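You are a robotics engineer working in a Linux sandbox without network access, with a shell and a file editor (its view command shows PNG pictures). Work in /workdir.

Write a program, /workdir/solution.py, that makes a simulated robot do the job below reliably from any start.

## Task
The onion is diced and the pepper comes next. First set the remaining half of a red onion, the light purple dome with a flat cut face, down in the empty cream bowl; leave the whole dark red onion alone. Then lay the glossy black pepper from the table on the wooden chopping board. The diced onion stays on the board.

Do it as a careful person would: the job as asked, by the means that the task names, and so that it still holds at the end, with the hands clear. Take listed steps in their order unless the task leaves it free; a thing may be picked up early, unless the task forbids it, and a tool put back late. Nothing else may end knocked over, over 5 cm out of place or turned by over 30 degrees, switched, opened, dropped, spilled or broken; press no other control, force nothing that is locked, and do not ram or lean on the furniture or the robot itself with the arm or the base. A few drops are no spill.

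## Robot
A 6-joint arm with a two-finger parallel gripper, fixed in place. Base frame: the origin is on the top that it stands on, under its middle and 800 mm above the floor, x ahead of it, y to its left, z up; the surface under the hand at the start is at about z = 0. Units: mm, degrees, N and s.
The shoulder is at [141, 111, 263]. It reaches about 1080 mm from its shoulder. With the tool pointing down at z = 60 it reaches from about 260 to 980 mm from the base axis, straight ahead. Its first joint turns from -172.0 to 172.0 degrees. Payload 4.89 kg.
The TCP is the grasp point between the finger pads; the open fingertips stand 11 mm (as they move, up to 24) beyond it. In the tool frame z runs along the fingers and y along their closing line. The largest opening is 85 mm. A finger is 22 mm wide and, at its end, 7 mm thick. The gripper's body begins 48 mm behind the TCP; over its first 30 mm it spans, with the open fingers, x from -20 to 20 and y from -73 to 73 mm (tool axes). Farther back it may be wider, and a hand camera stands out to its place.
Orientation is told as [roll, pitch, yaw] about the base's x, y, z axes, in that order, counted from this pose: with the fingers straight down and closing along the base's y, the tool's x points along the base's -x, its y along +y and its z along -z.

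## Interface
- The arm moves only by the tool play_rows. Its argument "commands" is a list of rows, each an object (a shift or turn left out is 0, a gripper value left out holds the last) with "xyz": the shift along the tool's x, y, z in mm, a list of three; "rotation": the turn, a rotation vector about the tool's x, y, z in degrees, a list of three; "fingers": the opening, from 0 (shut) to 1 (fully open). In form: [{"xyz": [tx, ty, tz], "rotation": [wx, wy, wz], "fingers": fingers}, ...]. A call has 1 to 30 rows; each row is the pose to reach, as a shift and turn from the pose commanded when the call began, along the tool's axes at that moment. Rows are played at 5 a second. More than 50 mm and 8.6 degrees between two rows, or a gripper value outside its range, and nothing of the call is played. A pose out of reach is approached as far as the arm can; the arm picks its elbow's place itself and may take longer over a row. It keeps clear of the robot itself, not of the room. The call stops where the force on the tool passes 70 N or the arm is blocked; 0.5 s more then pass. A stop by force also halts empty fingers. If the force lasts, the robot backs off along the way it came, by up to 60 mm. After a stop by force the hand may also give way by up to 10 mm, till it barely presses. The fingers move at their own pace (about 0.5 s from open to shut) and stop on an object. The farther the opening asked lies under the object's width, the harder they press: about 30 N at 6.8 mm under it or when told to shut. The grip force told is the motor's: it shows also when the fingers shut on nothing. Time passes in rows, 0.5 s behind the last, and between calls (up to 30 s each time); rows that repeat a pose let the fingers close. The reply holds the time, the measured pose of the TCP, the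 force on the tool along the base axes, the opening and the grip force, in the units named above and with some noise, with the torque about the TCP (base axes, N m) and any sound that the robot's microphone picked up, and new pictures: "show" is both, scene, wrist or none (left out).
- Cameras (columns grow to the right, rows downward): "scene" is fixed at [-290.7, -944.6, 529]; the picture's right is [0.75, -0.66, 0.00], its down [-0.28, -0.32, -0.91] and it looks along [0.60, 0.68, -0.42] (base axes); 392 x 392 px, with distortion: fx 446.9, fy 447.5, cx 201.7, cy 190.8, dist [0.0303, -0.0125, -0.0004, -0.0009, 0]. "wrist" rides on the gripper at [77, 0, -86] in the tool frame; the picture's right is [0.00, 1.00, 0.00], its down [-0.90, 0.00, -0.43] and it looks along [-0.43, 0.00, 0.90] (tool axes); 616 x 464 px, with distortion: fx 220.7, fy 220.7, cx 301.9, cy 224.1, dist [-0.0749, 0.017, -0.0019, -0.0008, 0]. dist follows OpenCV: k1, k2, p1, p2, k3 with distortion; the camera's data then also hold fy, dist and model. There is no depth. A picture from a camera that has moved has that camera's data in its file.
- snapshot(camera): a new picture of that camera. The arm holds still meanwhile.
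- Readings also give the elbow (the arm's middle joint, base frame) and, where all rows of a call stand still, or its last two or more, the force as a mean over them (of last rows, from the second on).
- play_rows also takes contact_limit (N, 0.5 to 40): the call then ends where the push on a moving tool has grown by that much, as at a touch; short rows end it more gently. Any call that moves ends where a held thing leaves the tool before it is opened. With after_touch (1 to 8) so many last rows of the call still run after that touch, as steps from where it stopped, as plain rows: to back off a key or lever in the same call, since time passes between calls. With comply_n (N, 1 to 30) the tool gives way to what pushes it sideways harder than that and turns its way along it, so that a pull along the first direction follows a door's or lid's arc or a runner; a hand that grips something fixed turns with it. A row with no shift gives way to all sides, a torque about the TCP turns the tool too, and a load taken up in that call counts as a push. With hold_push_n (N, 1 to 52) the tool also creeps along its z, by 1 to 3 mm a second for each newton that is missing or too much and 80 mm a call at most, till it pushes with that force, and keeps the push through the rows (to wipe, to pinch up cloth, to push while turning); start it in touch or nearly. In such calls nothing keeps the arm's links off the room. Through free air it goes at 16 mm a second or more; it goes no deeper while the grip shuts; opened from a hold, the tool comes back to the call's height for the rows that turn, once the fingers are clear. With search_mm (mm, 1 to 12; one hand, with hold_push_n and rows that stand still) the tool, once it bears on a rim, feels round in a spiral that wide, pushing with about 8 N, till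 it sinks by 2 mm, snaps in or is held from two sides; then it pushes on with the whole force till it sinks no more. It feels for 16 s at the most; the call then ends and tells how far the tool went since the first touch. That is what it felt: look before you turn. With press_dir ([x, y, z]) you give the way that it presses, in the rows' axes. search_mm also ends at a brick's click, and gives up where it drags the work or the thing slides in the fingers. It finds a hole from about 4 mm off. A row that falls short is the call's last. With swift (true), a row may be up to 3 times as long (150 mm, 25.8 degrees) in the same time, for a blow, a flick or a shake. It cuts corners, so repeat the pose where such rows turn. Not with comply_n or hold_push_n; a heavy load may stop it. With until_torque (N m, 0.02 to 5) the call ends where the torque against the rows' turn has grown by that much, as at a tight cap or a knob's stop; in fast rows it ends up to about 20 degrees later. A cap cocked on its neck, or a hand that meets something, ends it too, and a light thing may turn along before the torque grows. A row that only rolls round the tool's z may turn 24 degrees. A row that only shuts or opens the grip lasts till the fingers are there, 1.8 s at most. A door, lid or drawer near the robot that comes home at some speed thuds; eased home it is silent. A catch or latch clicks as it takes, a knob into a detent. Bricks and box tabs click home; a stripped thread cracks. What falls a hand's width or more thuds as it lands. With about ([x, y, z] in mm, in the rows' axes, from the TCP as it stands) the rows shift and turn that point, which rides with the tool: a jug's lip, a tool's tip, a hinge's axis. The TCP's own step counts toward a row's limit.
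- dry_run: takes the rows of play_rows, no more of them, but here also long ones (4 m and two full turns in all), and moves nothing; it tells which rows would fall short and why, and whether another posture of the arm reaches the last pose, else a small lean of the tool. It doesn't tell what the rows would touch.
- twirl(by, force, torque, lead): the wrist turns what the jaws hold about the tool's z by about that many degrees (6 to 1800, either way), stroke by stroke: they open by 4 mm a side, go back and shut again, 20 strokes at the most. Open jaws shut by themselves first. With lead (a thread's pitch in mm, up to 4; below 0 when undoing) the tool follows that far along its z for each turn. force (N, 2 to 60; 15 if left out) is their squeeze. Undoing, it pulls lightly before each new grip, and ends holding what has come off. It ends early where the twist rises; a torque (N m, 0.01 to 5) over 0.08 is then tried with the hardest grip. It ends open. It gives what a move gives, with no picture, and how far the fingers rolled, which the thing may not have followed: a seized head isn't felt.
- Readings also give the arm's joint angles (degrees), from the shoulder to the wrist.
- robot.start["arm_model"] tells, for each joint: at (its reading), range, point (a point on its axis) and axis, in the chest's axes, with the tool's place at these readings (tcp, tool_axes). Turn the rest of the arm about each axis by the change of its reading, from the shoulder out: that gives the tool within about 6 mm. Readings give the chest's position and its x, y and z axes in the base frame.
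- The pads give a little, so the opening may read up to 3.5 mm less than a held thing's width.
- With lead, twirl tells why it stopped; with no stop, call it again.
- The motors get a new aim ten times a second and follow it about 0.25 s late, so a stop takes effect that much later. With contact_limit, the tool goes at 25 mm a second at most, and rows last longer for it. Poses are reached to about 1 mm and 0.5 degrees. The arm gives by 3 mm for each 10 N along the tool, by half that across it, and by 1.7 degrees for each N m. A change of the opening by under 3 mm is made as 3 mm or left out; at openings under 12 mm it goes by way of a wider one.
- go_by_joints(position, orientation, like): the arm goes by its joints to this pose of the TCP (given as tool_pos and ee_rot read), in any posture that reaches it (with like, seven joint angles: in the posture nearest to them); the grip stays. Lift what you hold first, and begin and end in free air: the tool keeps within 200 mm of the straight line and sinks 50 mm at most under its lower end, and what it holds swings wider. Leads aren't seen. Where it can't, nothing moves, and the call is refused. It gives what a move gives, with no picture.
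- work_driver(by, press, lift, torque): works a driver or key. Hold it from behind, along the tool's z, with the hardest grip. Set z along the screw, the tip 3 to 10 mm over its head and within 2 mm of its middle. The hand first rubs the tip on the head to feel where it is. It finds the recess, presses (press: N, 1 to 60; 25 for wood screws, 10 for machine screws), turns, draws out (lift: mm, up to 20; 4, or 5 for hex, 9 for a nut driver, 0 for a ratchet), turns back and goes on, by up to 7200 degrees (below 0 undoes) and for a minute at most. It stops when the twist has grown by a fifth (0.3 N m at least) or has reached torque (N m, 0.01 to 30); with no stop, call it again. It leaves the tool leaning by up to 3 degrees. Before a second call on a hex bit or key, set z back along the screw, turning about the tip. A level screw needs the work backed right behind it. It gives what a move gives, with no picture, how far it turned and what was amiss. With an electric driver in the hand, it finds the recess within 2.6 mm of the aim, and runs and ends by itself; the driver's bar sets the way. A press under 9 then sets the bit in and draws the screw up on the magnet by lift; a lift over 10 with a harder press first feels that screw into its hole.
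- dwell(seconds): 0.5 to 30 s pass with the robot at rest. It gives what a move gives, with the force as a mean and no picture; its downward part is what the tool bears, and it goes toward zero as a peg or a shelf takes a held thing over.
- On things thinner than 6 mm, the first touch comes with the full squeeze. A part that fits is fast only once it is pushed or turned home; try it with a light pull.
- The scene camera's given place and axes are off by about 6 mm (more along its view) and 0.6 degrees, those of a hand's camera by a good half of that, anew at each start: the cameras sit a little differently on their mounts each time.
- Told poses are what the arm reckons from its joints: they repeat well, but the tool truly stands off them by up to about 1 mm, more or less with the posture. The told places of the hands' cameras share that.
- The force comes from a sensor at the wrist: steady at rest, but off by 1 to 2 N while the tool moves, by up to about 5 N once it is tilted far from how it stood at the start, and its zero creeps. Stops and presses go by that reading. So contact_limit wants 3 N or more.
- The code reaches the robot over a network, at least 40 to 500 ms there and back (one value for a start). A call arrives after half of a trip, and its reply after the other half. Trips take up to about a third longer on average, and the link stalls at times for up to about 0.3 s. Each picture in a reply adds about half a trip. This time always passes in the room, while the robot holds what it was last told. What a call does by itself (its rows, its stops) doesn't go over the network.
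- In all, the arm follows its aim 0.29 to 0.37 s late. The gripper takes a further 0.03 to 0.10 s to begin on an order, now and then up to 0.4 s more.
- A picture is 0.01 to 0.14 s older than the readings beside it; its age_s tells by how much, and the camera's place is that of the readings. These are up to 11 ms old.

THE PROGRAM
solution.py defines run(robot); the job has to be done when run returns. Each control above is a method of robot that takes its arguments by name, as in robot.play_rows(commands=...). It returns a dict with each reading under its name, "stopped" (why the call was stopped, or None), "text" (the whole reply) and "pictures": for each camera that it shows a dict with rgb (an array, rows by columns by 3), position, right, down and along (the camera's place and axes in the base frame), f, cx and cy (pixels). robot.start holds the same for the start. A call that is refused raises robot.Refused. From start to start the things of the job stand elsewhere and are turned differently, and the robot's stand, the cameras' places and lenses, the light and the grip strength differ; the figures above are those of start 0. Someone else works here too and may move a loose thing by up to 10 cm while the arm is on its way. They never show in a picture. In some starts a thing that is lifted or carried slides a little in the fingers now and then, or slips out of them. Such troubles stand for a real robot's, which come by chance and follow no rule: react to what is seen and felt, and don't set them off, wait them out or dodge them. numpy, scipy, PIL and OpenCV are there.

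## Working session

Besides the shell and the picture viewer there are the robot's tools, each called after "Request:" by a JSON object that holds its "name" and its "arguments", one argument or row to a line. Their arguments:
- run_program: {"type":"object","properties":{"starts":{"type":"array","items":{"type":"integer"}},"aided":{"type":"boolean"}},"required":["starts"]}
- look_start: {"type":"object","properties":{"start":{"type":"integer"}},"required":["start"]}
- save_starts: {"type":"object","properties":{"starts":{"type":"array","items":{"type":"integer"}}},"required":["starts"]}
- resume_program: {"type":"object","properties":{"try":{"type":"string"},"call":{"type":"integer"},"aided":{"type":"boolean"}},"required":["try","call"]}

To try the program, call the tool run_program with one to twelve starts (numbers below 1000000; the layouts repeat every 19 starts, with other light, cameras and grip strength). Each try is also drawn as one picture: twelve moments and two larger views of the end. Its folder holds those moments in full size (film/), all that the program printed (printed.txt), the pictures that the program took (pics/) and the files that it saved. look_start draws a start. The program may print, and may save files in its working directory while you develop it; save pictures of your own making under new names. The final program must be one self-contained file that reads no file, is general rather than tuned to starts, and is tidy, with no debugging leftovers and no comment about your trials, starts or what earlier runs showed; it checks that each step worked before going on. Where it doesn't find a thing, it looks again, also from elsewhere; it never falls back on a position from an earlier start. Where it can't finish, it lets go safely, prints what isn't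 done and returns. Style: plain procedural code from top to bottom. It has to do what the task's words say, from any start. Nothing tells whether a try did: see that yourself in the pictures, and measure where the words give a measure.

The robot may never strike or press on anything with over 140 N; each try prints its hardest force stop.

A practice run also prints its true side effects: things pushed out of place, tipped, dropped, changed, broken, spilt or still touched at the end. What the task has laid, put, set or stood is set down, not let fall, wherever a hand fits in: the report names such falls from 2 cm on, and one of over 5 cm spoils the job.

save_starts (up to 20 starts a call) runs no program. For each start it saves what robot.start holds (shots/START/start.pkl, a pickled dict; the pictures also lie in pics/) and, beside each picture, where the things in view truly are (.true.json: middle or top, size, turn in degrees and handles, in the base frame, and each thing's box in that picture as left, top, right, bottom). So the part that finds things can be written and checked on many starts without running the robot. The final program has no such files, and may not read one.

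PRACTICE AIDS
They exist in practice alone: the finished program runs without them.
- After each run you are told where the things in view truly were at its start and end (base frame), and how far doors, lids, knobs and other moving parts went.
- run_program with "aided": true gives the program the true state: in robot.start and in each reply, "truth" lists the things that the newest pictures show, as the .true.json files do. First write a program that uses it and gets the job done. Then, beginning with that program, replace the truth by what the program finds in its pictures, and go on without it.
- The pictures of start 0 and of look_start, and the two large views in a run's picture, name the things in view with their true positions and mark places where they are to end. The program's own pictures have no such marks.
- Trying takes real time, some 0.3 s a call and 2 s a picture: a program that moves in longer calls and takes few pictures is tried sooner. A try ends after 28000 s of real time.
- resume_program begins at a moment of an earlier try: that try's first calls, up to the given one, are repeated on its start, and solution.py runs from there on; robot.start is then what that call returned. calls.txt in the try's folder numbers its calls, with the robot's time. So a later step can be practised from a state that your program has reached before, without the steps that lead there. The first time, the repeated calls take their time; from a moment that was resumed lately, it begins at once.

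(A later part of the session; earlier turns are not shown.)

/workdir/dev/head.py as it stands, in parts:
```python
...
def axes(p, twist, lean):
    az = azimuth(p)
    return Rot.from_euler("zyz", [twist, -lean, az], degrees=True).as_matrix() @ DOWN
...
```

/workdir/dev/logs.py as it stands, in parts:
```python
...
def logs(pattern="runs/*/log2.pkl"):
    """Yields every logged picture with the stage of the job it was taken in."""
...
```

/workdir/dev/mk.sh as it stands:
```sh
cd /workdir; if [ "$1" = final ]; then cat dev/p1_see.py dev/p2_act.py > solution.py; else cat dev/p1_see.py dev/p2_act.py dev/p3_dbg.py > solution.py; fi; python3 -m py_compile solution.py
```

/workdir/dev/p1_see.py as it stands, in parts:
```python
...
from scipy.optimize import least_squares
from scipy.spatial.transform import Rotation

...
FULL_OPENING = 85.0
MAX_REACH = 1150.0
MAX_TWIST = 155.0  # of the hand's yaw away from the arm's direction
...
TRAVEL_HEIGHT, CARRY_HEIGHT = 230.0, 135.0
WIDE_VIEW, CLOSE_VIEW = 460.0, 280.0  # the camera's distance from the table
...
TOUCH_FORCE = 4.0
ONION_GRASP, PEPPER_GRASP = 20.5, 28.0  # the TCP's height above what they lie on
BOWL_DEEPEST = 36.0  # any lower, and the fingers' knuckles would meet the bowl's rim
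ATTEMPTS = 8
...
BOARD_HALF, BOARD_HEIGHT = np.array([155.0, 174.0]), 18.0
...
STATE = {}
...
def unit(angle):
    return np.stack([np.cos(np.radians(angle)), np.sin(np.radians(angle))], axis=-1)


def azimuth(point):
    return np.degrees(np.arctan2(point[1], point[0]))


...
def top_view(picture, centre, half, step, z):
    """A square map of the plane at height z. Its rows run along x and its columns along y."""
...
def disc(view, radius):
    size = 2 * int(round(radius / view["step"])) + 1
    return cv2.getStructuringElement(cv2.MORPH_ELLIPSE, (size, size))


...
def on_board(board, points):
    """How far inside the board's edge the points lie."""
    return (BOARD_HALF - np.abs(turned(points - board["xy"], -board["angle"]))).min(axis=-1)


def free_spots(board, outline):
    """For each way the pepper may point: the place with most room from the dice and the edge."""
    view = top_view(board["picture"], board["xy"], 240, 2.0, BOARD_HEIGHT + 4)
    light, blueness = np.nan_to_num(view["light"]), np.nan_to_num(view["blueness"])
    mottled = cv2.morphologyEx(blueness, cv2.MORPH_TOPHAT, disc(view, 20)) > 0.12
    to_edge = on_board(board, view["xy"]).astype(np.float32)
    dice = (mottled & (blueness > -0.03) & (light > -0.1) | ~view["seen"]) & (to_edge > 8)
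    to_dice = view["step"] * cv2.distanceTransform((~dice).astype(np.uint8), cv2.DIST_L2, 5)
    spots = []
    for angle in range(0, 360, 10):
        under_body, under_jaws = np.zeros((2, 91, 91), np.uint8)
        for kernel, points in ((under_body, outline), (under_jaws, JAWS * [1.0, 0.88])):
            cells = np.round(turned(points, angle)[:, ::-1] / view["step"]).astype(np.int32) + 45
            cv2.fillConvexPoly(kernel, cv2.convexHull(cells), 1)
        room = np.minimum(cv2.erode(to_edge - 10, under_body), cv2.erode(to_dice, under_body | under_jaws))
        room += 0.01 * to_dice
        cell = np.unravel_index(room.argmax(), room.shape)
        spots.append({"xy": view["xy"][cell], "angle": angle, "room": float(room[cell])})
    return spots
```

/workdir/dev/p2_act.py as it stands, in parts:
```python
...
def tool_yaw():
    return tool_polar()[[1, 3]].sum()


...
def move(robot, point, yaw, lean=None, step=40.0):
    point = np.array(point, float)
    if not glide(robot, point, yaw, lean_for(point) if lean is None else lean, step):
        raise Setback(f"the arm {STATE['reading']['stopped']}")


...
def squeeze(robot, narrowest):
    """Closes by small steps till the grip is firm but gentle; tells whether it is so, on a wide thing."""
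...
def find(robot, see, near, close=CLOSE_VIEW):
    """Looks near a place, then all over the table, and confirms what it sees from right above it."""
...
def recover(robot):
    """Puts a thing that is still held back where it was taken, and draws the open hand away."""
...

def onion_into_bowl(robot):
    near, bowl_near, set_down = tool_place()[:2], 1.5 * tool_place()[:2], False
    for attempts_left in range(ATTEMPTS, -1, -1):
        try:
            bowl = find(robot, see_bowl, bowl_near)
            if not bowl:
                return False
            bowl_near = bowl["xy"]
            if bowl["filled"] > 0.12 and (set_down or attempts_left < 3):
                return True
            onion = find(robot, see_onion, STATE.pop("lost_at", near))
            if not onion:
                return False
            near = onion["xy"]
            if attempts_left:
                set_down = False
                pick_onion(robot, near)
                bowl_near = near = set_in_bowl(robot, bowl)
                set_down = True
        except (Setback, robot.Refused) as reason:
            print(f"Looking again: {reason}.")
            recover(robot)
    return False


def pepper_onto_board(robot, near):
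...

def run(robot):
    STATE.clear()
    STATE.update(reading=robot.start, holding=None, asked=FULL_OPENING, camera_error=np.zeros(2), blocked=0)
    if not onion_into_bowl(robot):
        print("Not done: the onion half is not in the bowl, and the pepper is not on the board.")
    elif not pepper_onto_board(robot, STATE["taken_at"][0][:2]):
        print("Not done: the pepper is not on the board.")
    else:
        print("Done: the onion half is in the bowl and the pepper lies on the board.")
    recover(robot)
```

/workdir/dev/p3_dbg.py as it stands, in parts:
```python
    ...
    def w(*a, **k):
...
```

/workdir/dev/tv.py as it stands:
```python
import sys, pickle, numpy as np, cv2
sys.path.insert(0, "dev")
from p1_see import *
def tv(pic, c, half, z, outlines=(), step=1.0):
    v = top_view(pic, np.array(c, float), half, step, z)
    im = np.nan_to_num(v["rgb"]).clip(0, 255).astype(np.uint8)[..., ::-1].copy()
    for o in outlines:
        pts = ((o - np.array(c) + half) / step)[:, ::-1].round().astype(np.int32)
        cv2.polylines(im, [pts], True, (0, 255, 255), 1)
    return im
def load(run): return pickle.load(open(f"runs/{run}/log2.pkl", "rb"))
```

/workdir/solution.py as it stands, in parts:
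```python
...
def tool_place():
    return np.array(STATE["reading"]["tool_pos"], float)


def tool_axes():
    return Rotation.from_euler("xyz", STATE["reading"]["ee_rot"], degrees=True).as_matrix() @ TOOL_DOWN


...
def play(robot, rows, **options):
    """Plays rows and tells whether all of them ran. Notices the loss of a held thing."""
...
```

Request:
{"name": "run_program", "arguments": {
  "starts": [33,34]
}}

```text
start 33: the program ran to its end; ended at 102 s after 65 calls; force stops 0; side effects: none; picture: runs/012_start33/film.png
truly, at the start (base frame, mm): onion half middle [398.0, -399.0, 38.0], turned 131.0 degrees; cereal bowl middle [877.0, -266.0, 34.0], turned -173.0 degrees; poblano pepper middle [217.0, -624.0, 25.0], turned -133.0 degrees; chopping board top [459.0, -356.0, 18.0], turned -180.0 degrees; onion piece middle [531.0, -232.0, 20.0], turned 65.0 degrees; onion piece middle [514.0, -230.0, 20.0], turned 125.0 degrees; onion piece middle [537.0, -246.0, 19.0], turned 139.0 degrees; onion piece middle [557.0, -250.0, 19.0], turned 147.0 degrees; onion piece middle [519.0, -240.0, 20.0], turned -41.0 degrees; onion piece middle [568.0, -261.0, 20.0], turned 5.0 degrees; onion piece middle [541.0, -258.0, 20.0], turned -43.0 degrees; onion piece middle [496.0, -248.0, 23.0], turned -180.0 degrees; onion piece middle [523.0, -260.0, 21.0], turned 180.0 degrees; onion piece middle [492.0, -246.0, 23.0], turned -180.0 degrees; onion piece middle [561.0, -270.0, 20.0], turned -128.0 degrees; onion piece middle [500.0, -253.0, 23.0], turned -180.0 degrees
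truly, at the end (base frame, mm): onion half middle [876.0, -266.0, 37.0], turned 73.0 degrees; cereal bowl middle [877.0, -266.0, 34.0], turned -173.0 degrees; poblano pepper middle [217.0, -624.0, 25.0], turned -133.0 degrees; chopping board top [459.0, -356.0, 18.0], turned -180.0 degrees; kitchen scale tare button middle [1140.0, -124.0, 19.0], slid to -0.0 (shut 0.0, open 2.0); kitchen scale middle [1195.0, -210.0, 9.0], turned 180.0 degrees; wooden spoon middle [1070.0, -10.0, 8.0], turned 180.0 degrees; red towel middle [758.0, -560.0, 7.0], its own corners [[612.0, -422.0, 3.0], [655.0, -377.0, 4.0], [626.0, -700.0, 3.0], [635.0, -748.0, 5.0]], 53% lying open; enamel mug middle [1210.0, -530.0, 40.0], turned -40.0 degrees; onion piece middle [545.0, -364.0, 23.0], turned 180.0 degrees; silicone spatula middle [1070.0, 90.0, 7.0], turned -180.0 degrees; onion piece middle [558.0, -449.0, 21.0], turned 180.0 degrees
truly, parts that move: kitchen scale tare button slides from 0 (shut) to 2 (open) mm: -0 at the start, -0 to -0 on the way, -0 at the end
Looking again: the onion half has been moved.
Done: the onion half is in the bowl and the pepper lies on the board.

start 34: the program ran to its end; ended at 132 s after 66 calls; force stops 0; side effects: none; picture: runs/012_start34/film.png
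truly, at the start (base frame, mm): onion half middle [448.0, -399.0, 38.0], turned 131.0 degrees; cereal bowl middle [884.0, -258.0, 34.0], turned -126.0 degrees; poblano pepper middle [243.0, -594.0, 25.0], turned -4.0 degrees; chopping board top [509.0, -356.0, 18.0], turned -180.0 degrees; celery stick middle [167.0, -368.0, 38.0], turned 178.0 degrees; enamel bowl middle [156.0, -371.0, 49.0], turned -180.0 degrees; celery stick middle [153.0, -416.0, 8.0], turned -179.0 degrees; onion piece middle [493.0, -436.0, 21.0], turned -180.0 degrees; celery stick middle [148.0, -388.0, 8.0], turned 179.0 degrees; onion piece middle [503.0, -421.0, 28.0], turned 179.0 degrees; onion piece middle [496.0, -372.0, 31.0], turned 180.0 degrees; onion piece middle [462.0, -328.0, 31.0], turned 179.0 degrees; onion piece middle [457.0, -344.0, 21.0], turned -180.0 degrees; onion piece middle [517.0, -452.0, 21.0], turned -180.0 degrees; onion piece middle [494.0, -350.0, 35.0], turned 180.0 degrees; onion piece middle [451.0, -319.0, 27.0], turned -178.0 degrees
truly, at the end (base frame, mm): onion half middle [887.0, -256.0, 38.0], turned -109.0 degrees; cereal bowl middle [884.0, -258.0, 34.0], turned -126.0 degrees; poblano pepper middle [243.0, -594.0, 25.0], turned -4.0 degrees; chopping board top [509.0, -356.0, 18.0], turned -180.0 degrees; red towel middle [808.0, -560.0, 7.0], its own corners [[662.0, -422.0, 3.0], [705.0, -377.0, 4.0], [676.0, -700.0, 3.0], [685.0, -748.0, 5.0]], 53% lying open; wooden spoon middle [1120.0, -10.0, 8.0], turned 180.0 degrees; kitchen scale middle [1245.0, -210.0, 9.0], turned 180.0 degrees; onion piece middle [595.0, -364.0, 23.0], turned 180.0 degrees; onion piece middle [608.0, -449.0, 21.0], turned 180.0 degrees; silicone spatula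 middle [1120.0, 90.0, 7.0], turned -180.0 degrees
truly, parts that move: kitchen scale tare button slides from 0 (shut) to 2 (open) mm: -0 at the start, -0 to -0 on the way, -0 at the end
Looking again: the onion half has been moved.
Done: the onion half is in the bowl and the pepper lies on the board.
```

```bash
cd /workdir; for s in 33 34; do echo == $s; grep "^measure_onion\|RAISED\|^squeeze\|^feel" runs/012_start$s/trace.txt | cut -c1-140; done; echo; grep "^measure_onion" runs/011_start33/trace.txt | head -5
```

```text
== 33
measure_onion [pic4 [397.8 -393.1]] -> {xy=[397.0 -399.5] floor=20.3 angle=50} 
measure_onion [pic5 [397.0 -399.5]] -> {xy=[397.8 -396.7] floor=20.0 angle=50} 
measure_onion [pic6 [397.8 -396.7] [50]] -> {xy=[400.2 -400.2] floor=21.3 angle=50} 
measure_onion [pic7 [397.8 -396.7] [50]] -> {xy=[397.5 -396.7] floor=20.4 angle=50} 
measure_onion [pic8 [398.9 -398.5] [50]] -> {xy=[368.6 -420.9] floor=17.5 angle=50} 
measure_onion [pic13 [363.3 -421.6]] -> {xy=[367.1 -422.0] floor=20.0 angle=40} 
measure_onion [pic14 [367.1 -422.0]] -> {xy=[367.2 -422.3] floor=20.3 angle=40} 
measure_onion [pic15 [367.2 -422.3] [40]] -> {xy=[367.0 -423.0] floor=19.6 angle=40} 
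feel_down [[367.2 -422.3 10.3] 40.0 0] -> True | t69 [367.3 -422.3 28.8] w85.2 g0.6 F[-0.20 -0.20 1.30]
squeeze [63] -> True | t76 [367.6 -422.2 34.7] w72.0 g18.3 F[0.80 -1.10 2.00]
squeeze [57] -> True | t78 [367.1 -421.7 134.7] w72.0 g17.6 F[0.20 -0.20 -1.00]
squeeze [58] -> True | t82 [876.6 -264.8 159.0] w71.2 g15.9 F[0.20 -0.10 -0.80]
squeeze [58] -> True | t84 [878.0 -266.8 117.9] w71.2 g15.3 F[0.30 0.00 -1.00]
feel_down [[876.5 -264.6 36.0] -16.9 0] -> True | t90 [876.8 -264.4 44.6] w69.6 g15.8 F[1.00 0.20 0.80]
== 34
measure_onion [pic5 [449.3 -390.1]] -> {xy=[444.3 -396.8] floor=26.2 angle=50} 
measure_onion [pic6 [444.3 -396.8]] -> {xy=[450.9 -394.5] floor=27.8 angle=40} 
measure_onion [pic7 [450.9 -394.5] [40]] -> {xy=[447.5 -403.6] floor=27.6 angle=40} 
measure_onion [pic8 [450.9 -394.5] [40]] -> {xy=[451.1 -394.2] floor=27.1 angle=40} 
measure_onion [pic9 [449.3 -398.9] [40]] -> {xy=[422.9 -466.6] floor=24.3 angle=40} 
measure_onion [pic14 [426.8 -462.1]] -> {xy=[423.9 -466.2] floor=25.4 angle=50} 
measure_onion [pic15 [423.9 -466.2]] -> {xy=[424.2 -466.4] floor=25.3 angle=50} 
measure_onion [pic16 [424.2 -466.4] [50]] -> {xy=[424.6 -465.3] floor=24.2 angle=50} 
feel_down [[424.2 -466.4 15.3] -130.0 0] -> True | t94 [424.0 -466.2 28.9] w85.3 g0.5 F[0.80 -1.10 0.80]
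squeeze [63] -> True | t101 [423.9 -466.2 35.2] w73.1 g17.7 F[0.00 -0.50 1.00]
squeeze [57] -> True | t103 [424.5 -465.2 134.0] w73.1 g17.5 F[0.70 -1.20 -1.10]
squeeze [58] -> True | t108 [884.1 -257.6 159.6] w72.0 g15.1 F[-0.10 -1.30 -0.80]
squeeze [58] -> True | t110 [886.8 -255.7 117.2] w72.0 g15.1 F[0.10 -0.40 -0.90]
feel_down [[886.2 -255.8 36.0] -16.1 0] -> False | t118 [885.7 -255.6 36.2] w72.0 g14.8 F[0.40 -0.30 -0.70]

measure_onion [pic4 [397.8 -393.1]] -> {xy=[396.9 -399.7] floor=20.3 angle=50} 
measure_onion [pic5 [396.9 -399.7]] -> {xy=[397.5 -396.9] floor=20.0 angle=50} 
measure_onion [pic6 [397.5 -396.9] [50]] -> {xy=[400.4 -400.2] floor=21.2 angle=50} 
measure_onion [pic7 [397.5 -396.9] [50]] -> {xy=[397.9 -396.5] floor=20.1 angle=50} 
measure_onion [pic8 [399.1 -398.4] [50]] -> {xy=[399.8 -397.8] floor=18.5 angle=50} 
```

```bash
cd /workdir; sed -i 's/^ONION_GRASP, PEPPER_GRASP = 20.5, 28.0/ONION_GRASP, PEPPER_GRASP = 18.0, 28.0/' dev/p1_see.py; cat > dev/p4_drop.py <<'E'

# ---- development: forced drops
_set_in_bowl, _lay_on_board = set_in_bowl, lay_on_board
_DROPPED = set()
def _drop(robot, thing, goal, yaw, fraction):
    _DROPPED.add(thing)
    p = tool_place(); axes = tool_axes(); way = np.append(goal, p[2]) - p
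    n = max(2, int(np.linalg.norm(way) * fraction / 35))
    rows = [{"xyz": (axes.T @ (way * fraction * k / n)).tolist()} for k in range(1, n + 3)]
    rows[n - 1]["fingers"] = 1.0
    STATE["asked"] = 85.0
    print("drop", thing, fraction, file=_T, flush=True)
    play(robot, rows); play(robot, [{}])
def _pick(options): return options[int(abs(_R.start["tool_pos"][0]) * 10 + abs(_R.start["tool_pos"][1]) * 10) % len(options)]
def set_in_bowl(robot, bowl):
    if "onion" not in _DROPPED and ONION_AT: _drop(robot, "onion", bowl["xy"], 0, _pick(ONION_AT))
    return _set_in_bowl(robot, bowl)
def lay_on_board(robot, board, spots, tip):
    if "pepper" not in _DROPPED and PEPPER_AT: _drop(robot, "pepper", board["xy"], 0, _pick(PEPPER_AT))
    return _lay_on_board(robot, board, spots, tip)
E
sh dev/mk.sh; cat dev/p4_drop.py >> solution.py; echo "ONION_AT=[0.22,0.3]; PEPPER_AT=[0.3,0.45]" >> solution.py
```

```text
(no output)
```

Request:
{"name": "run_program", "arguments": {
  "starts": [40,43,47]
}}

```text
start 40: the program ran to its end; ended at 225 s after 137 calls; force stops 0; side effects: onion piece was pushed out of place; onion piece was pushed out of place; onion piece was pushed out of place; onion piece was pushed out of place; onion piece was pushed out of place; onion piece was pushed out of place; picture: runs/013_start40/film.png
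truly, at the start (base frame, mm): onion half middle [498.0, -450.0, 38.0], turned 131.0 degrees; cereal bowl middle [843.0, -37.0, 34.0], turned 178.0 degrees; poblano pepper middle [299.0, -641.0, 25.0], turned 105.0 degrees; chopping board top [559.0, -406.0, 18.0], turned 180.0 degrees
truly, at the end (base frame, mm): onion half middle [842.0, -34.0, 37.0], turned -93.0 degrees; cereal bowl middle [843.0, -37.0, 34.0], turned 178.0 degrees; poblano pepper middle [471.0, -495.0, 43.0], turned 88.0 degrees; chopping board top [559.0, -406.0, 18.0], turned 180.0 degrees; onion piece middle [553.0, -471.0, 28.0], turned 179.0 degrees; onion piece middle [543.0, -487.0, 21.0], turned 180.0 degrees; onion piece middle [550.0, -453.0, 30.0], turned -177.0 degrees; onion piece middle [568.0, -474.0, 29.0], turned 178.0 degrees; onion piece middle [561.0, -456.0, 30.0], turned 126.0 degrees; onion piece middle [567.0, -502.0, 21.0], turned 180.0 degrees; onion piece middle [561.0, -491.0, 21.0], turned 180.0 degrees; onion piece middle [560.0, -479.0, 22.0], turned 180.0 degrees; onion piece middle [546.0, -467.0, 21.0], turned 180.0 degrees; onion piece middle [552.0, -453.0, 27.0], turned -180.0 degrees; onion piece middle [567.0, -479.0, 22.0], turned 180.0 degrees; onion piece middle [553.0, -442.0, 30.0], turned -176.0 degrees
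truly, parts that move: kitchen scale tare button slides from 0 (shut) to 2 (open) mm: -0 at the start, -0 to -0 on the way, -0 at the end
Looking again: the onion slipped out of the fingers.
Looking again: the pepper slipped out of the fingers.
Done: the onion half is in the bowl and the pepper lies on the board.

start 43: the program ran to its end; ended at 202 s after 143 calls; force stops 0; side effects: onion piece was pushed out of place; onion piece was pushed out of place; onion piece was pushed out of place; onion piece was pushed out of place; onion piece was pushed out of place; onion piece was pushed out of place; picture: runs/013_start43/film.png
truly, at the start (base frame, mm): onion half middle [548.0, -350.0, 38.0], turned 131.0 degrees; cereal bowl middle [1006.0, -125.0, 34.0], turned 115.0 degrees; poblano pepper middle [409.0, -547.0, 25.0], turned -170.0 degrees; chopping board top [609.0, -306.0, 18.0], turned 180.0 degrees; onion piece middle [562.0, -278.0, 31.0], turned 179.0 degrees; celery stick middle [267.0, -318.0, 38.0], turned 178.0 degrees; onion piece middle [569.0, -213.0, 23.0], turned 180.0 degrees; onion piece middle [589.0, -240.0, 32.0], turned 179.0 degrees; onion piece middle [575.0, -223.0, 23.0], turned 180.0 degrees; enamel bowl middle [255.0, -321.0, 49.0], turned 180.0 degrees; onion piece middle [582.0, -261.0, 30.0], turned -175.0 degrees; onion piece middle [565.0, -268.0, 22.0], turned 180.0 degrees; onion piece middle [579.0, -234.0, 23.0], turned 180.0 degrees; onion piece middle [606.0, -261.0, 36.0], turned 178.0 degrees; onion piece middle [557.0, -294.0, 21.0], turned 180.0 degrees; onion piece middle [613.0, -215.0, 30.0], turned -177.0 degrees
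truly, at the end (base frame, mm): onion half middle [1010.0, -125.0, 37.0], turned 82.0 degrees; cereal bowl middle [1006.0, -125.0, 34.0], turned 114.0 degrees; poblano pepper middle [518.0, -375.0, 48.0], turned 79.0 degrees; chopping board top [609.0, -306.0, 18.0], turned 180.0 degrees; onion piece middle [603.0, -371.0, 28.0], turned 179.0 degrees; onion piece middle [603.0, -348.0, 29.0], turned 180.0 degrees; onion piece middle [613.0, -353.0, 31.0], turned 140.0 degrees; onion piece middle [618.0, -374.0, 29.0], turned 179.0 degrees; onion piece middle [602.0, -353.0, 27.0], turned 179.0 degrees; onion piece middle [605.0, -337.0, 31.0], turned -178.0 degrees; onion piece middle [593.0, -387.0, 21.0], turned -180.0 degrees; onion piece middle [616.0, -362.0, 27.0], turned 176.0 degrees; onion piece middle [597.0, -367.0, 21.0], turned 180.0 degrees; onion piece middle [594.0, -324.0, 31.0], turned 178.0 degrees; onion piece middle [610.0, -379.0, 22.0], turned 180.0 degrees; onion piece middle [599.0, -362.0, 21.0], turned 179.0 degrees
truly, parts that move: kitchen scale tare button slides from 0 (shut) to 2 (open) mm: -0 at the start, -0 to -0 on the way, -0 at the end
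Looking again: the onion slipped out of the fingers.
Looking again: the pepper slipped out of the fingers.
Done: the onion half is in the bowl and the pepper lies on the board.

start 47: the program ran to its end; ended at 214 s after 141 calls; force stops 0; side effects: onion piece was pushed out of place; onion piece was pushed out of place; onion piece was pushed out of place; onion piece was pushed out of place; onion piece was pushed out of place; onion piece was pushed out of place; picture: runs/013_start47/film.png
truly, at the start (base frame, mm): onion half middle [498.0, -399.0, 38.0], turned 131.0 degrees; cereal bowl middle [909.0, 6.0, 34.0], turned 174.0 degrees; poblano pepper middle [321.0, -588.0, 25.0], turned 173.0 degrees; chopping board top [559.0, -356.0, 18.0], turned -180.0 degrees; onion piece middle [614.0, -230.0, 20.0], turned 125.0 degrees; onion piece middle [519.0, -263.0, 23.0], turned -180.0 degrees; onion piece middle [592.0, -246.0, 23.0], turned -180.0 degrees; onion piece middle [577.0, -257.0, 27.0], turned 180.0 degrees; onion piece middle [563.0, -265.0, 30.0], turned -177.0 degrees; onion piece middle [522.0, -267.0, 23.0], turned -180.0 degrees; onion piece middle [558.0, -260.0, 22.0], turned 180.0 degrees; onion piece middle [596.0, -248.0, 23.0], turned -180.0 degrees; onion piece middle [574.0, -256.0, 21.0], turned -180.0 degrees; onion piece middle [619.0, -240.0, 20.0], turned -41.0 degrees; onion piece middle [600.0, -253.0, 23.0], turned -180.0 degrees; onion piece middle [525.0, -273.0, 23.0], turned -180.0 degrees
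truly, at the end (base frame, mm): onion half middle [908.0, 8.0, 38.0], turned -86.0 degrees; cereal bowl middle [908.0, 6.0, 34.0], turned 174.0 degrees; poblano pepper middle [476.0, -426.0, 43.0], turned 108.0 degrees; chopping board top [559.0, -356.0, 18.0], turned 180.0 degrees; onion piece middle [553.0, -421.0, 28.0], turned 179.0 degrees; onion piece middle [553.0, -400.0, 30.0], turned -174.0 degrees; onion piece middle [569.0, -423.0, 29.0], turned 178.0 degrees; onion piece middle [563.0, -404.0, 30.0], turned 142.0 degrees; onion piece middle [543.0, -436.0, 21.0], turned -180.0 degrees; onion piece middle [552.0, -402.0, 27.0], turned 180.0 degrees; onion piece middle [555.0, -388.0, 31.0], turned 180.0 degrees; onion piece middle [547.0, -417.0, 21.0], turned 180.0 degrees; onion piece middle [560.0, -429.0, 22.0], turned 180.0 degrees; onion piece middle [567.0, -411.0, 27.0], turned 177.0 degrees; onion piece middle [543.0, -375.0, 31.0], turned 171.0 degrees; onion piece middle [561.0, -441.0, 21.0], turned 180.0 degrees
truly, parts that move: kitchen scale tare button slides from 0 (shut) to 2 (open) mm: -0 at the start, -0 to -0 on the way, -0 at the end
Looking again: the onion slipped out of the fingers.
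Looking again: the pepper slipped out of the fingers.
Done: the onion half is in the bowl and the pepper lies on the board.
```

```bash
cd /workdir; for s in 40 43 47; do echo == $s; grep "^study_onion\|^drop\|^feel_down\|^squeeze \[[64][34]\|see_pepper.*180\]\|see_bowl.*180\]\|see_onion.*180\]" runs/013_start$s/trace.txt | cut -c1-125| awk '/^drop/{p=1} p'; done
```

```text
== 40
drop onion 0.3
see_bowl [pic11 [844.6 -38.7] 180] -> {xy=[843.1 -37.2] angle=0 fit=1.00 share=1.00 filled=0.00} 
see_onion [pic13 [614.8 -278.9] 180] -> {xy=[613.3 -277.4] angle=0 fit=1.10 share=1.00} 
study_onion [[613.3 -277.4]] -> {xy=[614.7 -280.9] floor=33.7 angle=90} | t84 [614.8 -357.6 147.4] w85.1 g0.1 F[0.30 0.60 -0.
feel_down [[614.7 -280.9 23.7] -90.0 0] -> True | t92 [615.2 -281.2 36.9] w85.1 g0.3 F[0.20 0.80 0.30]
squeeze [63] -> True | t98 [615.0 -280.9 42.7] w73.6 g14.8 F[-0.20 0.90 2.00]
feel_down [[843.2 -35.4 36.0] -2.66 0] -> False | t112 [843.2 -35.3 36.0] w72.3 g22.6 F[0.60 0.10 -1.40]
see_bowl [pic20 [843.2 -38.4] 180] -> {xy=[843.2 -36.9] angle=0 fit=1.00 share=1.00 filled=0.60} 
see_pepper [pic24 [282.0 -634.9] 180] -> {xy=[297.0 -625.9] angle=280 fit=1.56 share=1.00} 
feel_down [[297.5 -625.4 28.0] -80.0 0] -> False | t148 [296.8 -624.7 27.9] w85.1 g0.1 F[-0.10 0.70 0.70]
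squeeze [44] -> True | t156 [296.8 -624.8 28.9] w57.9 g15.8 F[0.10 1.20 3.4]
drop pepper 0.45
see_pepper [pic30 [201.3 -681.8] 180] -> {xy=[202.8 -675.8] angle=10 fit=1.48 share=1.00} 
feel_down [[203.3 -673.8 28.0] 5.0 0] -> False | t189 [203.1 -674.2 28.1] w85.1 g0.1 F[0.00 0.50 0.20]
squeeze [44] -> True | t196 [203.1 -674.5 29.1] w57.6 g14.8 F[-0.20 1.10 2.50]
feel_down [[473.0 -478.9 28.0] 260.1 0] -> True | t208 [473.7 -479.1 46.8] w57.6 g14.7 F[0.20 0.60 0.50]
see_pepper [pic37 [476.0 -484.9] 180] -> {xy=[476.0 -480.4] angle=265 fit=1.59 share=1.00} 
== 43
drop onion 0.3
see_bowl [pic11 [1006.2 -122.9] 180] -> {xy=[1007.7 -122.9] angle=0 fit=1.00 share=1.00 filled=0.00} 
see_onion [pic13 [716.0 -275.7] 180] -> {xy=[716.0 -272.7] angle=0 fit=1.10 share=1.00} 
study_onion [[716.0 -272.7]] -> {xy=[714.7 -275.7] floor=35.7 angle=40} | t73 [781.2 -237.5 149.7] w85.1 g0.1 F[-0.20 -0.60 -
feel_down [[714.7 -275.7 25.7] 40.0 0] -> True | t80 [714.6 -275.4 37.9] w85.1 g0.1 F[0.10 0.20 1.10]
squeeze [63] -> True | t87 [714.8 -275.5 44.0] w72.3 g17.3 F[-0.20 0.60 3.1]
feel_down [[1009.5 -121.0 39.3] -7.1 11] -> True | t98 [1010.3 -120.9 43.0] w71.0 g15.8 F[-0.50 0.00 -0.60]
see_bowl [pic20 [1006.2 -122.1] 180] -> {xy=[1009.2 -122.1] angle=0 fit=1.00 share=1.00 filled=0.59} 
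see_pepper [pic26 [390.8 -549.8] 180] -> {xy=[398.3 -554.3] angle=10 fit=1.47 share=1.00} 
feel_down [[397.3 -553.8 28.0] 10.0 0] -> False | t136 [397.6 -553.4 28.2] w85.1 g0.0 F[-0.30 0.30 0.30]
squeeze [44] -> True | t142 [397.8 -553.4 29.1] w57.8 g16.8 F[-0.20 0.50 3.5]
drop pepper 0.45
see_pepper [pic32 [453.4 -521.2] 180] -> {xy=[448.9 -518.2] angle=25 fit=1.27 share=1.00} 
feel_down [[449.4 -519.2 28.0] 25.0 0] -> False | t169 [449.9 -518.7 27.9] w85.1 g0.1 F[-0.30 0.30 0.30]
squeeze [44] -> True | t177 [449.7 -518.8 28.7] w55.1 g18.4 F[-0.70 0.70 3.4]
feel_down [[518.8 -351.5 28.0] 279.7 0] -> True | t188 [518.8 -351.7 47.2] w54.1 g16.3 F[0.20 -0.30 0.10]
see_pepper [pic39 [524.8 -360.5] 180] -> {xy=[523.3 -360.5] angle=280 fit=1.59 share=1.00} 
== 47
drop onion 0.3
see_bowl [pic10 [912.0 5.2] 180] -> {xy=[910.5 6.7] angle=0 fit=1.00 share=1.00 filled=0.00} 
see_onion [pic12 [632.3 -237.2] 180] -> {xy=[635.3 -237.2] angle=0 fit=1.10 share=1.00} 
study_onion [[635.3 -237.2]] -> {xy=[634.1 -240.3] floor=28.4 angle=80} | t79 [620.1 -316.2 143.6] w85.2 g0.2 F[0.20 0.20 0.2
feel_down [[634.1 -240.3 18.4] -100.0 0] -> True | t86 [634.6 -240.4 38.8] w85.2 g0.5 F[-0.10 0.10 0.90]
squeeze [63] -> True | t91 [634.6 -240.3 45.1] w72.5 g18.4 F[0.50 0.30 1.30]
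feel_down [[910.5 8.6 36.0] 0.54 0] -> False | t104 [911.0 8.2 38.0] w72.5 g17.7 F[0.20 -2.10 4.3]
see_bowl [pic19 [910.5 8.6] 180] -> {xy=[909.0 7.1] angle=0 fit=1.00 share=1.00 filled=0.53} 
see_pepper [pic26 [309.8 -594.8] 180] -> {xy=[308.3 -590.3] angle=355 fit=1.50 share=1.00} 
feel_down [[308.8 -589.8 28.0] -5.0 0] -> False | t149 [309.0 -590.0 28.0] w85.2 g0.1 F[0.00 0.00 0.20]
squeeze [44] -> True | t156 [309.0 -590.1 29.0] w57.6 g19.7 F[0.10 0.60 3.9]
drop pepper 0.45
see_pepper [pic32 [385.3 -664.3] 180] -> {xy=[382.3 -665.8] angle=265 fit=1.60 share=1.00} 
feel_down [[382.8 -663.8 28.0] -95.0 0] -> False | t183 [382.6 -663.6 27.7] w85.2 g0.0 F[0.10 0.30 0.00]
squeeze [44] -> True | t190 [382.7 -663.5 28.4] w58.0 g20.7 F[0.00 0.70 3.4]
feel_down [[472.6 -412.3 28.0] -70.1 0] -> True | t200 [472.6 -413.1 45.8] w57.6 g20.0 F[0.00 0.50 0.70]
see_pepper [pic39 [478.6 -415.3] 180] -> {xy=[477.1 -412.3] angle=285 fit=1.60 share=1.00} 
```

```bash
cd /workdir; python3 - <<'E'
import sys; sys.path.insert(0,"dev")
from tv import *; from logs import TRUTH
rows=[]
for s,ns in ((40,(4,13,22,37)),(43,(3,13,22,39)),(47,(3,12,21,39))):
    L=load(f"013_start{s}"); b=TRUTH[s%19]["board"][0]
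    rows.append(np.hstack([tv(L[n]["pic"],b,230,22,step=1.4) for n in ns]))
cv2.imwrite("dev/o.png",np.vstack(rows))
E
```

```text
(no output)
```

View /workdir/dev/o.png

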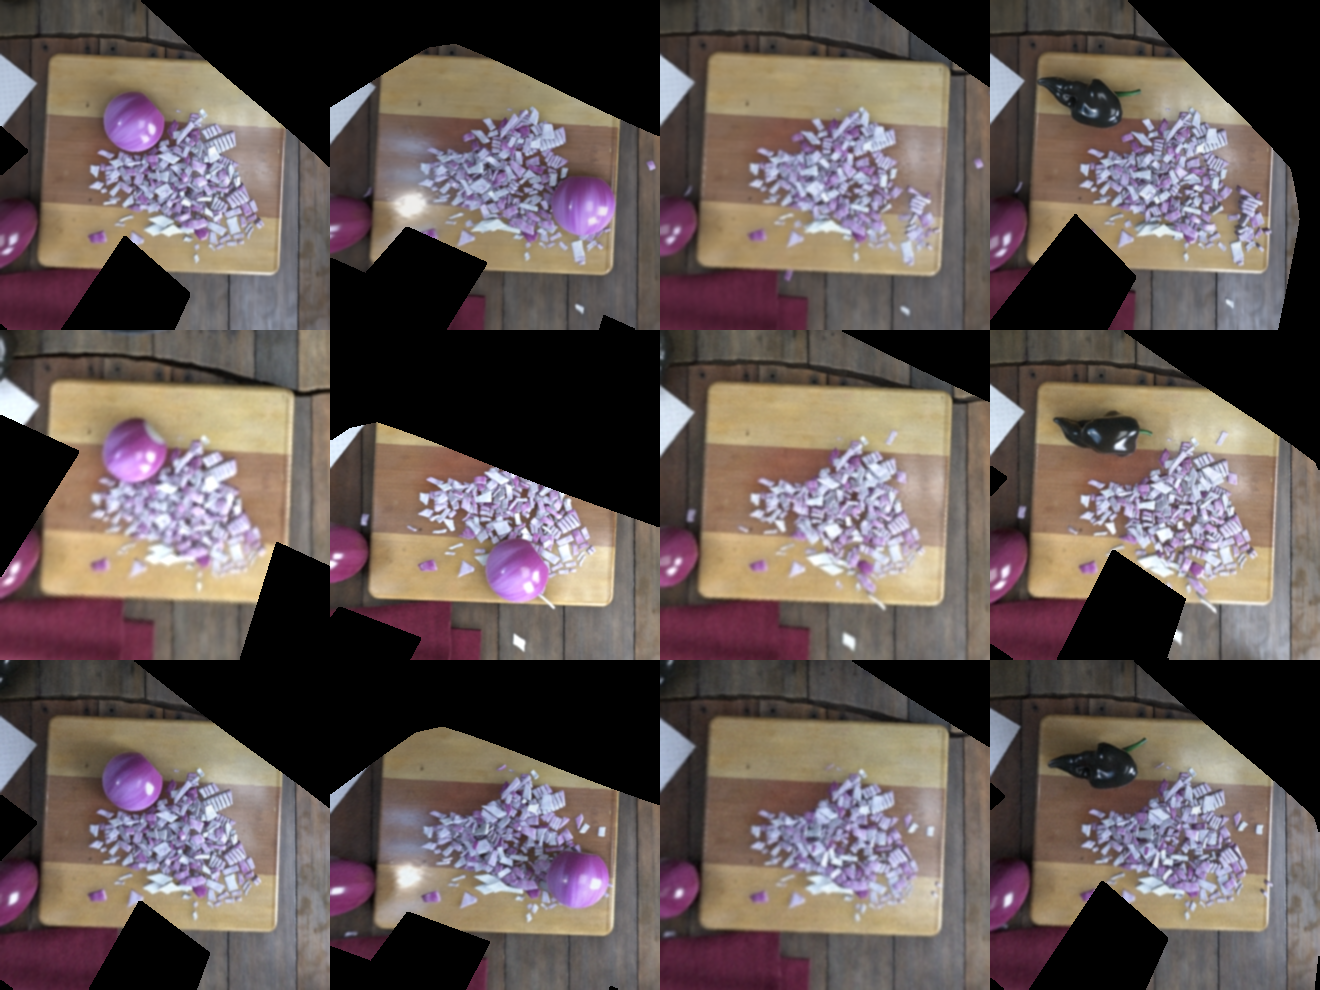

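```bash
cd /workdir; python3 - <<'E'
s=open("dev/p1_see.py").read()
old=s[s.index("def free_spots"):s.index("    spots = []\n")]
new='''def map_dice(board):
    """A map of the board: each cell's distance to the board's edge and to the nearest diced onion."""
    view = top_view(board["picture"], board["xy"], 240, 2.0, BOARD_HEIGHT + 4)
    light, blueness = np.nan_to_num(view["light"]), np.nan_to_num(view["blueness"])
    mottled = cv2.morphologyEx(blueness, cv2.MORPH_TOPHAT, disc(view, 20)) > 0.12
    to_edge = on_board(board, view["xy"]).astype(np.float32)
    dice = (mottled & (blueness > -0.03) & (light > -0.1) | ~view["seen"]) & (to_edge > 8)
    to_dice = view["step"] * cv2.distanceTransform((~dice).astype(np.uint8), cv2.DIST_L2, 5)
    return view, to_edge, to_dice


def way_round(board, start, goal):
    """The two corners of a way that draws in, swings about the base and reaches out, beside the dice."""
    view, _, to_dice = map_dice(board)
    dice = cKDTree(view["xy"][to_dice == 0])
    swing = unit(np.linspace(azimuth(start), azimuth(goal), 20))

    def risk(radius):
        way = np.vstack([np.linspace(start, radius * swing[0], 10), radius * swing,
                         np.linspace(radius * swing[-1], goal, 20)])
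        return np.maximum(70 - dice.query(way)[0][10:], 0).sum() - radius

    return min(np.arange(MIN_REACH, max(np.hypot(*start), MIN_REACH + 1), 15), key=risk) * swing[[0, -1]]


def free_spots(board, outline):
    """For each way the pepper may point: the place with most room from the dice and the edge."""
    view, to_edge, to_dice = map_dice(board)
'''
new=new.replace('''        way = np.vstack([np.linspace(start, radius * swing[0], 10), radius * swing,
                         np.linspace(radius * swing[-1], goal, 20)])
        return np.maximum(70 - dice.query(way)[0][10:], 0).sum() - radius
''','''        way = np.vstack([radius * swing, np.linspace(radius * swing[-1], goal, 20)])
        return np.maximum(70 - dice.query(way)[0], 0).sum() - 0.3 * radius
''')
s=s.replace(old,new).replace("MAX_REACH = 1150.0","MIN_REACH, MAX_REACH = 360.0, 1150.0").replace("from scipy.spatial.transform","from scipy.spatial import cKDTree\nfrom scipy.spatial.transform")
open("dev/p1_see.py","w").write(s)
E
python3 - <<'E'
exec(open("dev/ev2.py").read())
from tv import tv
ims=[];seen=set()
for e in logs("runs/01[13]*/log2.pkl"):
    c=[l for l in e["calls"] if l.startswith("match_board") and " 180 " in l]
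    if c and e["start"] not in seen and e["stage"]==2:
        seen.add(e["start"]); b,a=e["truth"]["board"]; board=dict(xy=b,angle=a,picture=e["pic"])
        s,g=e["truth"]["onion"][0],e["truth"]["bowl"][0]; t=time.time(); w=way_round(board,s,g); t=time.time()-t
        r=np.hypot(*w[0]); path=np.vstack([s,r*unit(np.linspace(azimuth(s),azimuth(g),12)),g]); path=np.vstack([path,path[::-1]])
        im=tv(e["pic"],b+[60,60],330,22,[path],2.4); v,_,d=map_dice(board)
        for q in v["xy"][d==0][::3]: im[tuple(((q-b-60+330)/2.4).round().astype(int))]=(255,0,0)
        ims.append(im); print(e["start"],round(r),round(t,2),end="; ")
cv2.imwrite("dev/o.png",np.vstack([np.hstack(ims[i:i+5]) for i in (0,5)]))
E
```

```text
24 510 0.01; 30 525 0.01; 31 360 0.01; 32 435 0.01; 33 405 0.01; 34 480 0.01; 35 495 0.01; 36 450 0.01; 37 420 0.01; 40 525 0.01; 43 480 0.01; 47 495 0.01; 
```

View /workdir/dev/o.png

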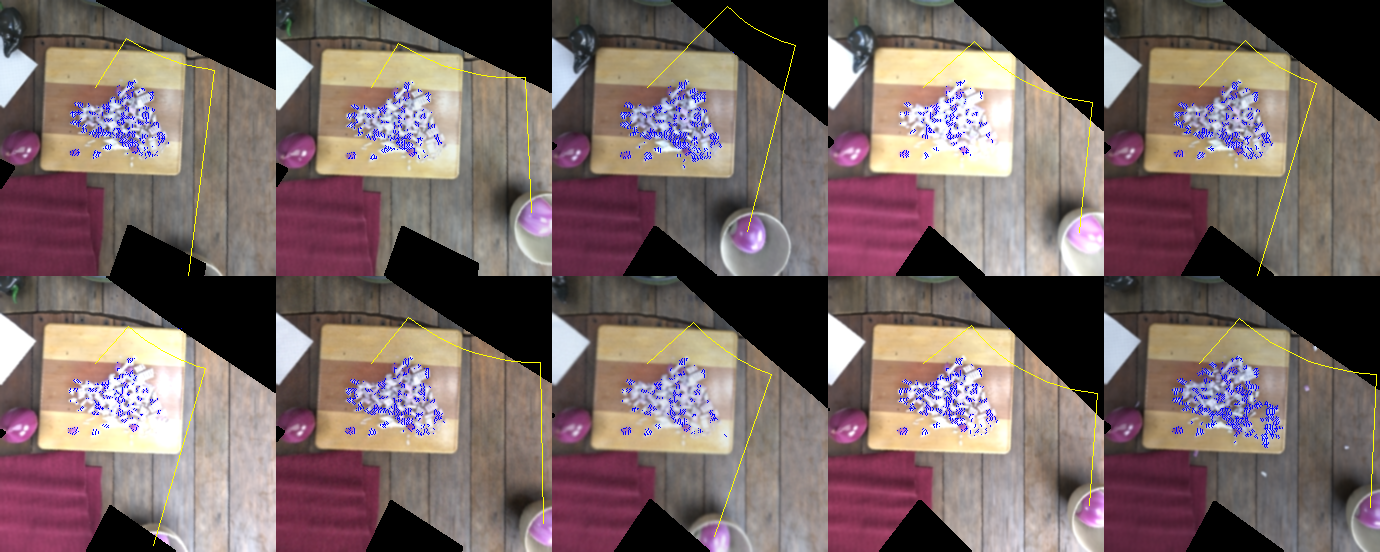

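```bash
cd /workdir; python3 - <<'E'
s=open("dev/p1_see.py").read()
s=s.replace('''        way = np.vstack([radius * swing, np.linspace(radius * swing[-1], goal, 20)])
        return np.maximum(70 - dice.query(way)[0], 0).sum() - 0.3 * radius
''','''        reach_out = np.arange(radius, np.hypot(*goal), 15)[:, None] * swing[-1]
        return np.maximum(70 - dice.query(np.vstack([radius * swing, reach_out]))[0], 0).sum() - 0.3 * radius
''')
open("dev/p1_see.py","w").write(s)
s=open("dev/p2_act.py").read()
s=s.replace('''def set_in_bowl(robot, bowl):
    """Follows the bowl with the camera on the way down and opens once the onion rests in it."""
''','''def set_in_bowl(robot, bowl, board):
    """Carries the onion round the dice, follows the bowl with the camera and opens at its bottom."""
    for corner in way_round(board, tool_place()[:2], bowl["xy"]):
        move(robot, np.append(corner, CARRY_HEIGHT), azimuth(corner))
        squeeze(robot, 58)
''')
old=s[s.index("def onion_into_bowl"):s.index("            if not bowl:")]
new='''def onion_into_bowl(robot, board):
    near, bowl_near, set_down = board["xy"], 1.5 * board["xy"], False
    for attempts_left in range(ATTEMPTS, -1, -1):
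        try:
            bowl = find(robot, see_bowl, bowl_near)
'''
s=s.replace(old,new).replace("set_in_bowl(robot, bowl)\n","set_in_bowl(robot, bowl, board)\n")
old=s[s.index("def run(robot):"):]
new='''def run(robot):
    STATE.clear()
    STATE.update(reading=robot.start, holding=None, asked=FULL_OPENING, camera_error=np.zeros(2), blocked=0)
    board = find(robot, see_board, tool_place()[:2], WIDE_VIEW)
    if not board or not onion_into_bowl(robot, board):
        print("Not done: the onion half is not in the bowl, and the pepper is not on the board.")
    elif not pepper_onto_board(robot, board["xy"]):
        print("Not done: the pepper is not on the board.")
    else:
        print("Done: the onion half is in the bowl and the pepper lies on the board.")
    recover(robot)
'''
s=s.replace(old,new)
open("dev/p2_act.py","w").write(s)
E
cat > dev/p4_drop.py <<'E'

# ---- development: forced drops
_set_in_bowl, _lay_on_board = set_in_bowl, lay_on_board
_DROPPED = set()
def _drop(robot, thing, at, heading):
    _DROPPED.add(thing)
    start = at - 60 * unit(heading)
    move(robot, np.append(start, CARRY_HEIGHT), tool_yaw())
    rows = [{"xyz": (tool_axes().T @ np.append(20 * k * unit(heading), 0)).tolist()} for k in range(1, 6)]
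    rows[2]["fingers"] = 1.0; STATE["asked"] = 85.0
    print("drop", thing, at.round(), file=_T, flush=True)
    play(robot, rows); play(robot, [{}])
def _pick(options):
    import time
    return options[int(abs(_R.start["tool_pos"][0]) * 10 + abs(_R.start["tool_pos"][1]) * 10) % len(options)]
def set_in_bowl(robot, bowl, board):
    if "onion" not in _DROPPED and ONION_AT:
        kind, d = _pick(ONION_AT)
        if kind == "edge": _drop(robot, "onion", board["xy"] + [-155 - d, 100], 180)
        else: _drop(robot, "onion", bowl["xy"] - d * unit(azimuth(bowl["xy"])), azimuth(bowl["xy"]))
    return _set_in_bowl(robot, bowl, board)
def lay_on_board(robot, board, spots, tip):
    if "pepper" not in _DROPPED and PEPPER_AT: _drop(robot, "pepper", board["xy"] + [-100, -174 + _pick(PEPPER_AT)], 90)
    return _lay_on_board(robot, board, spots, tip)
E
sh dev/mk.sh; cat dev/p4_drop.py >> solution.py; echo "ONION_AT=[('edge',0),('edge',12)]; PEPPER_AT=[0,15]" >> solution.py
```

```text
(no output)
```

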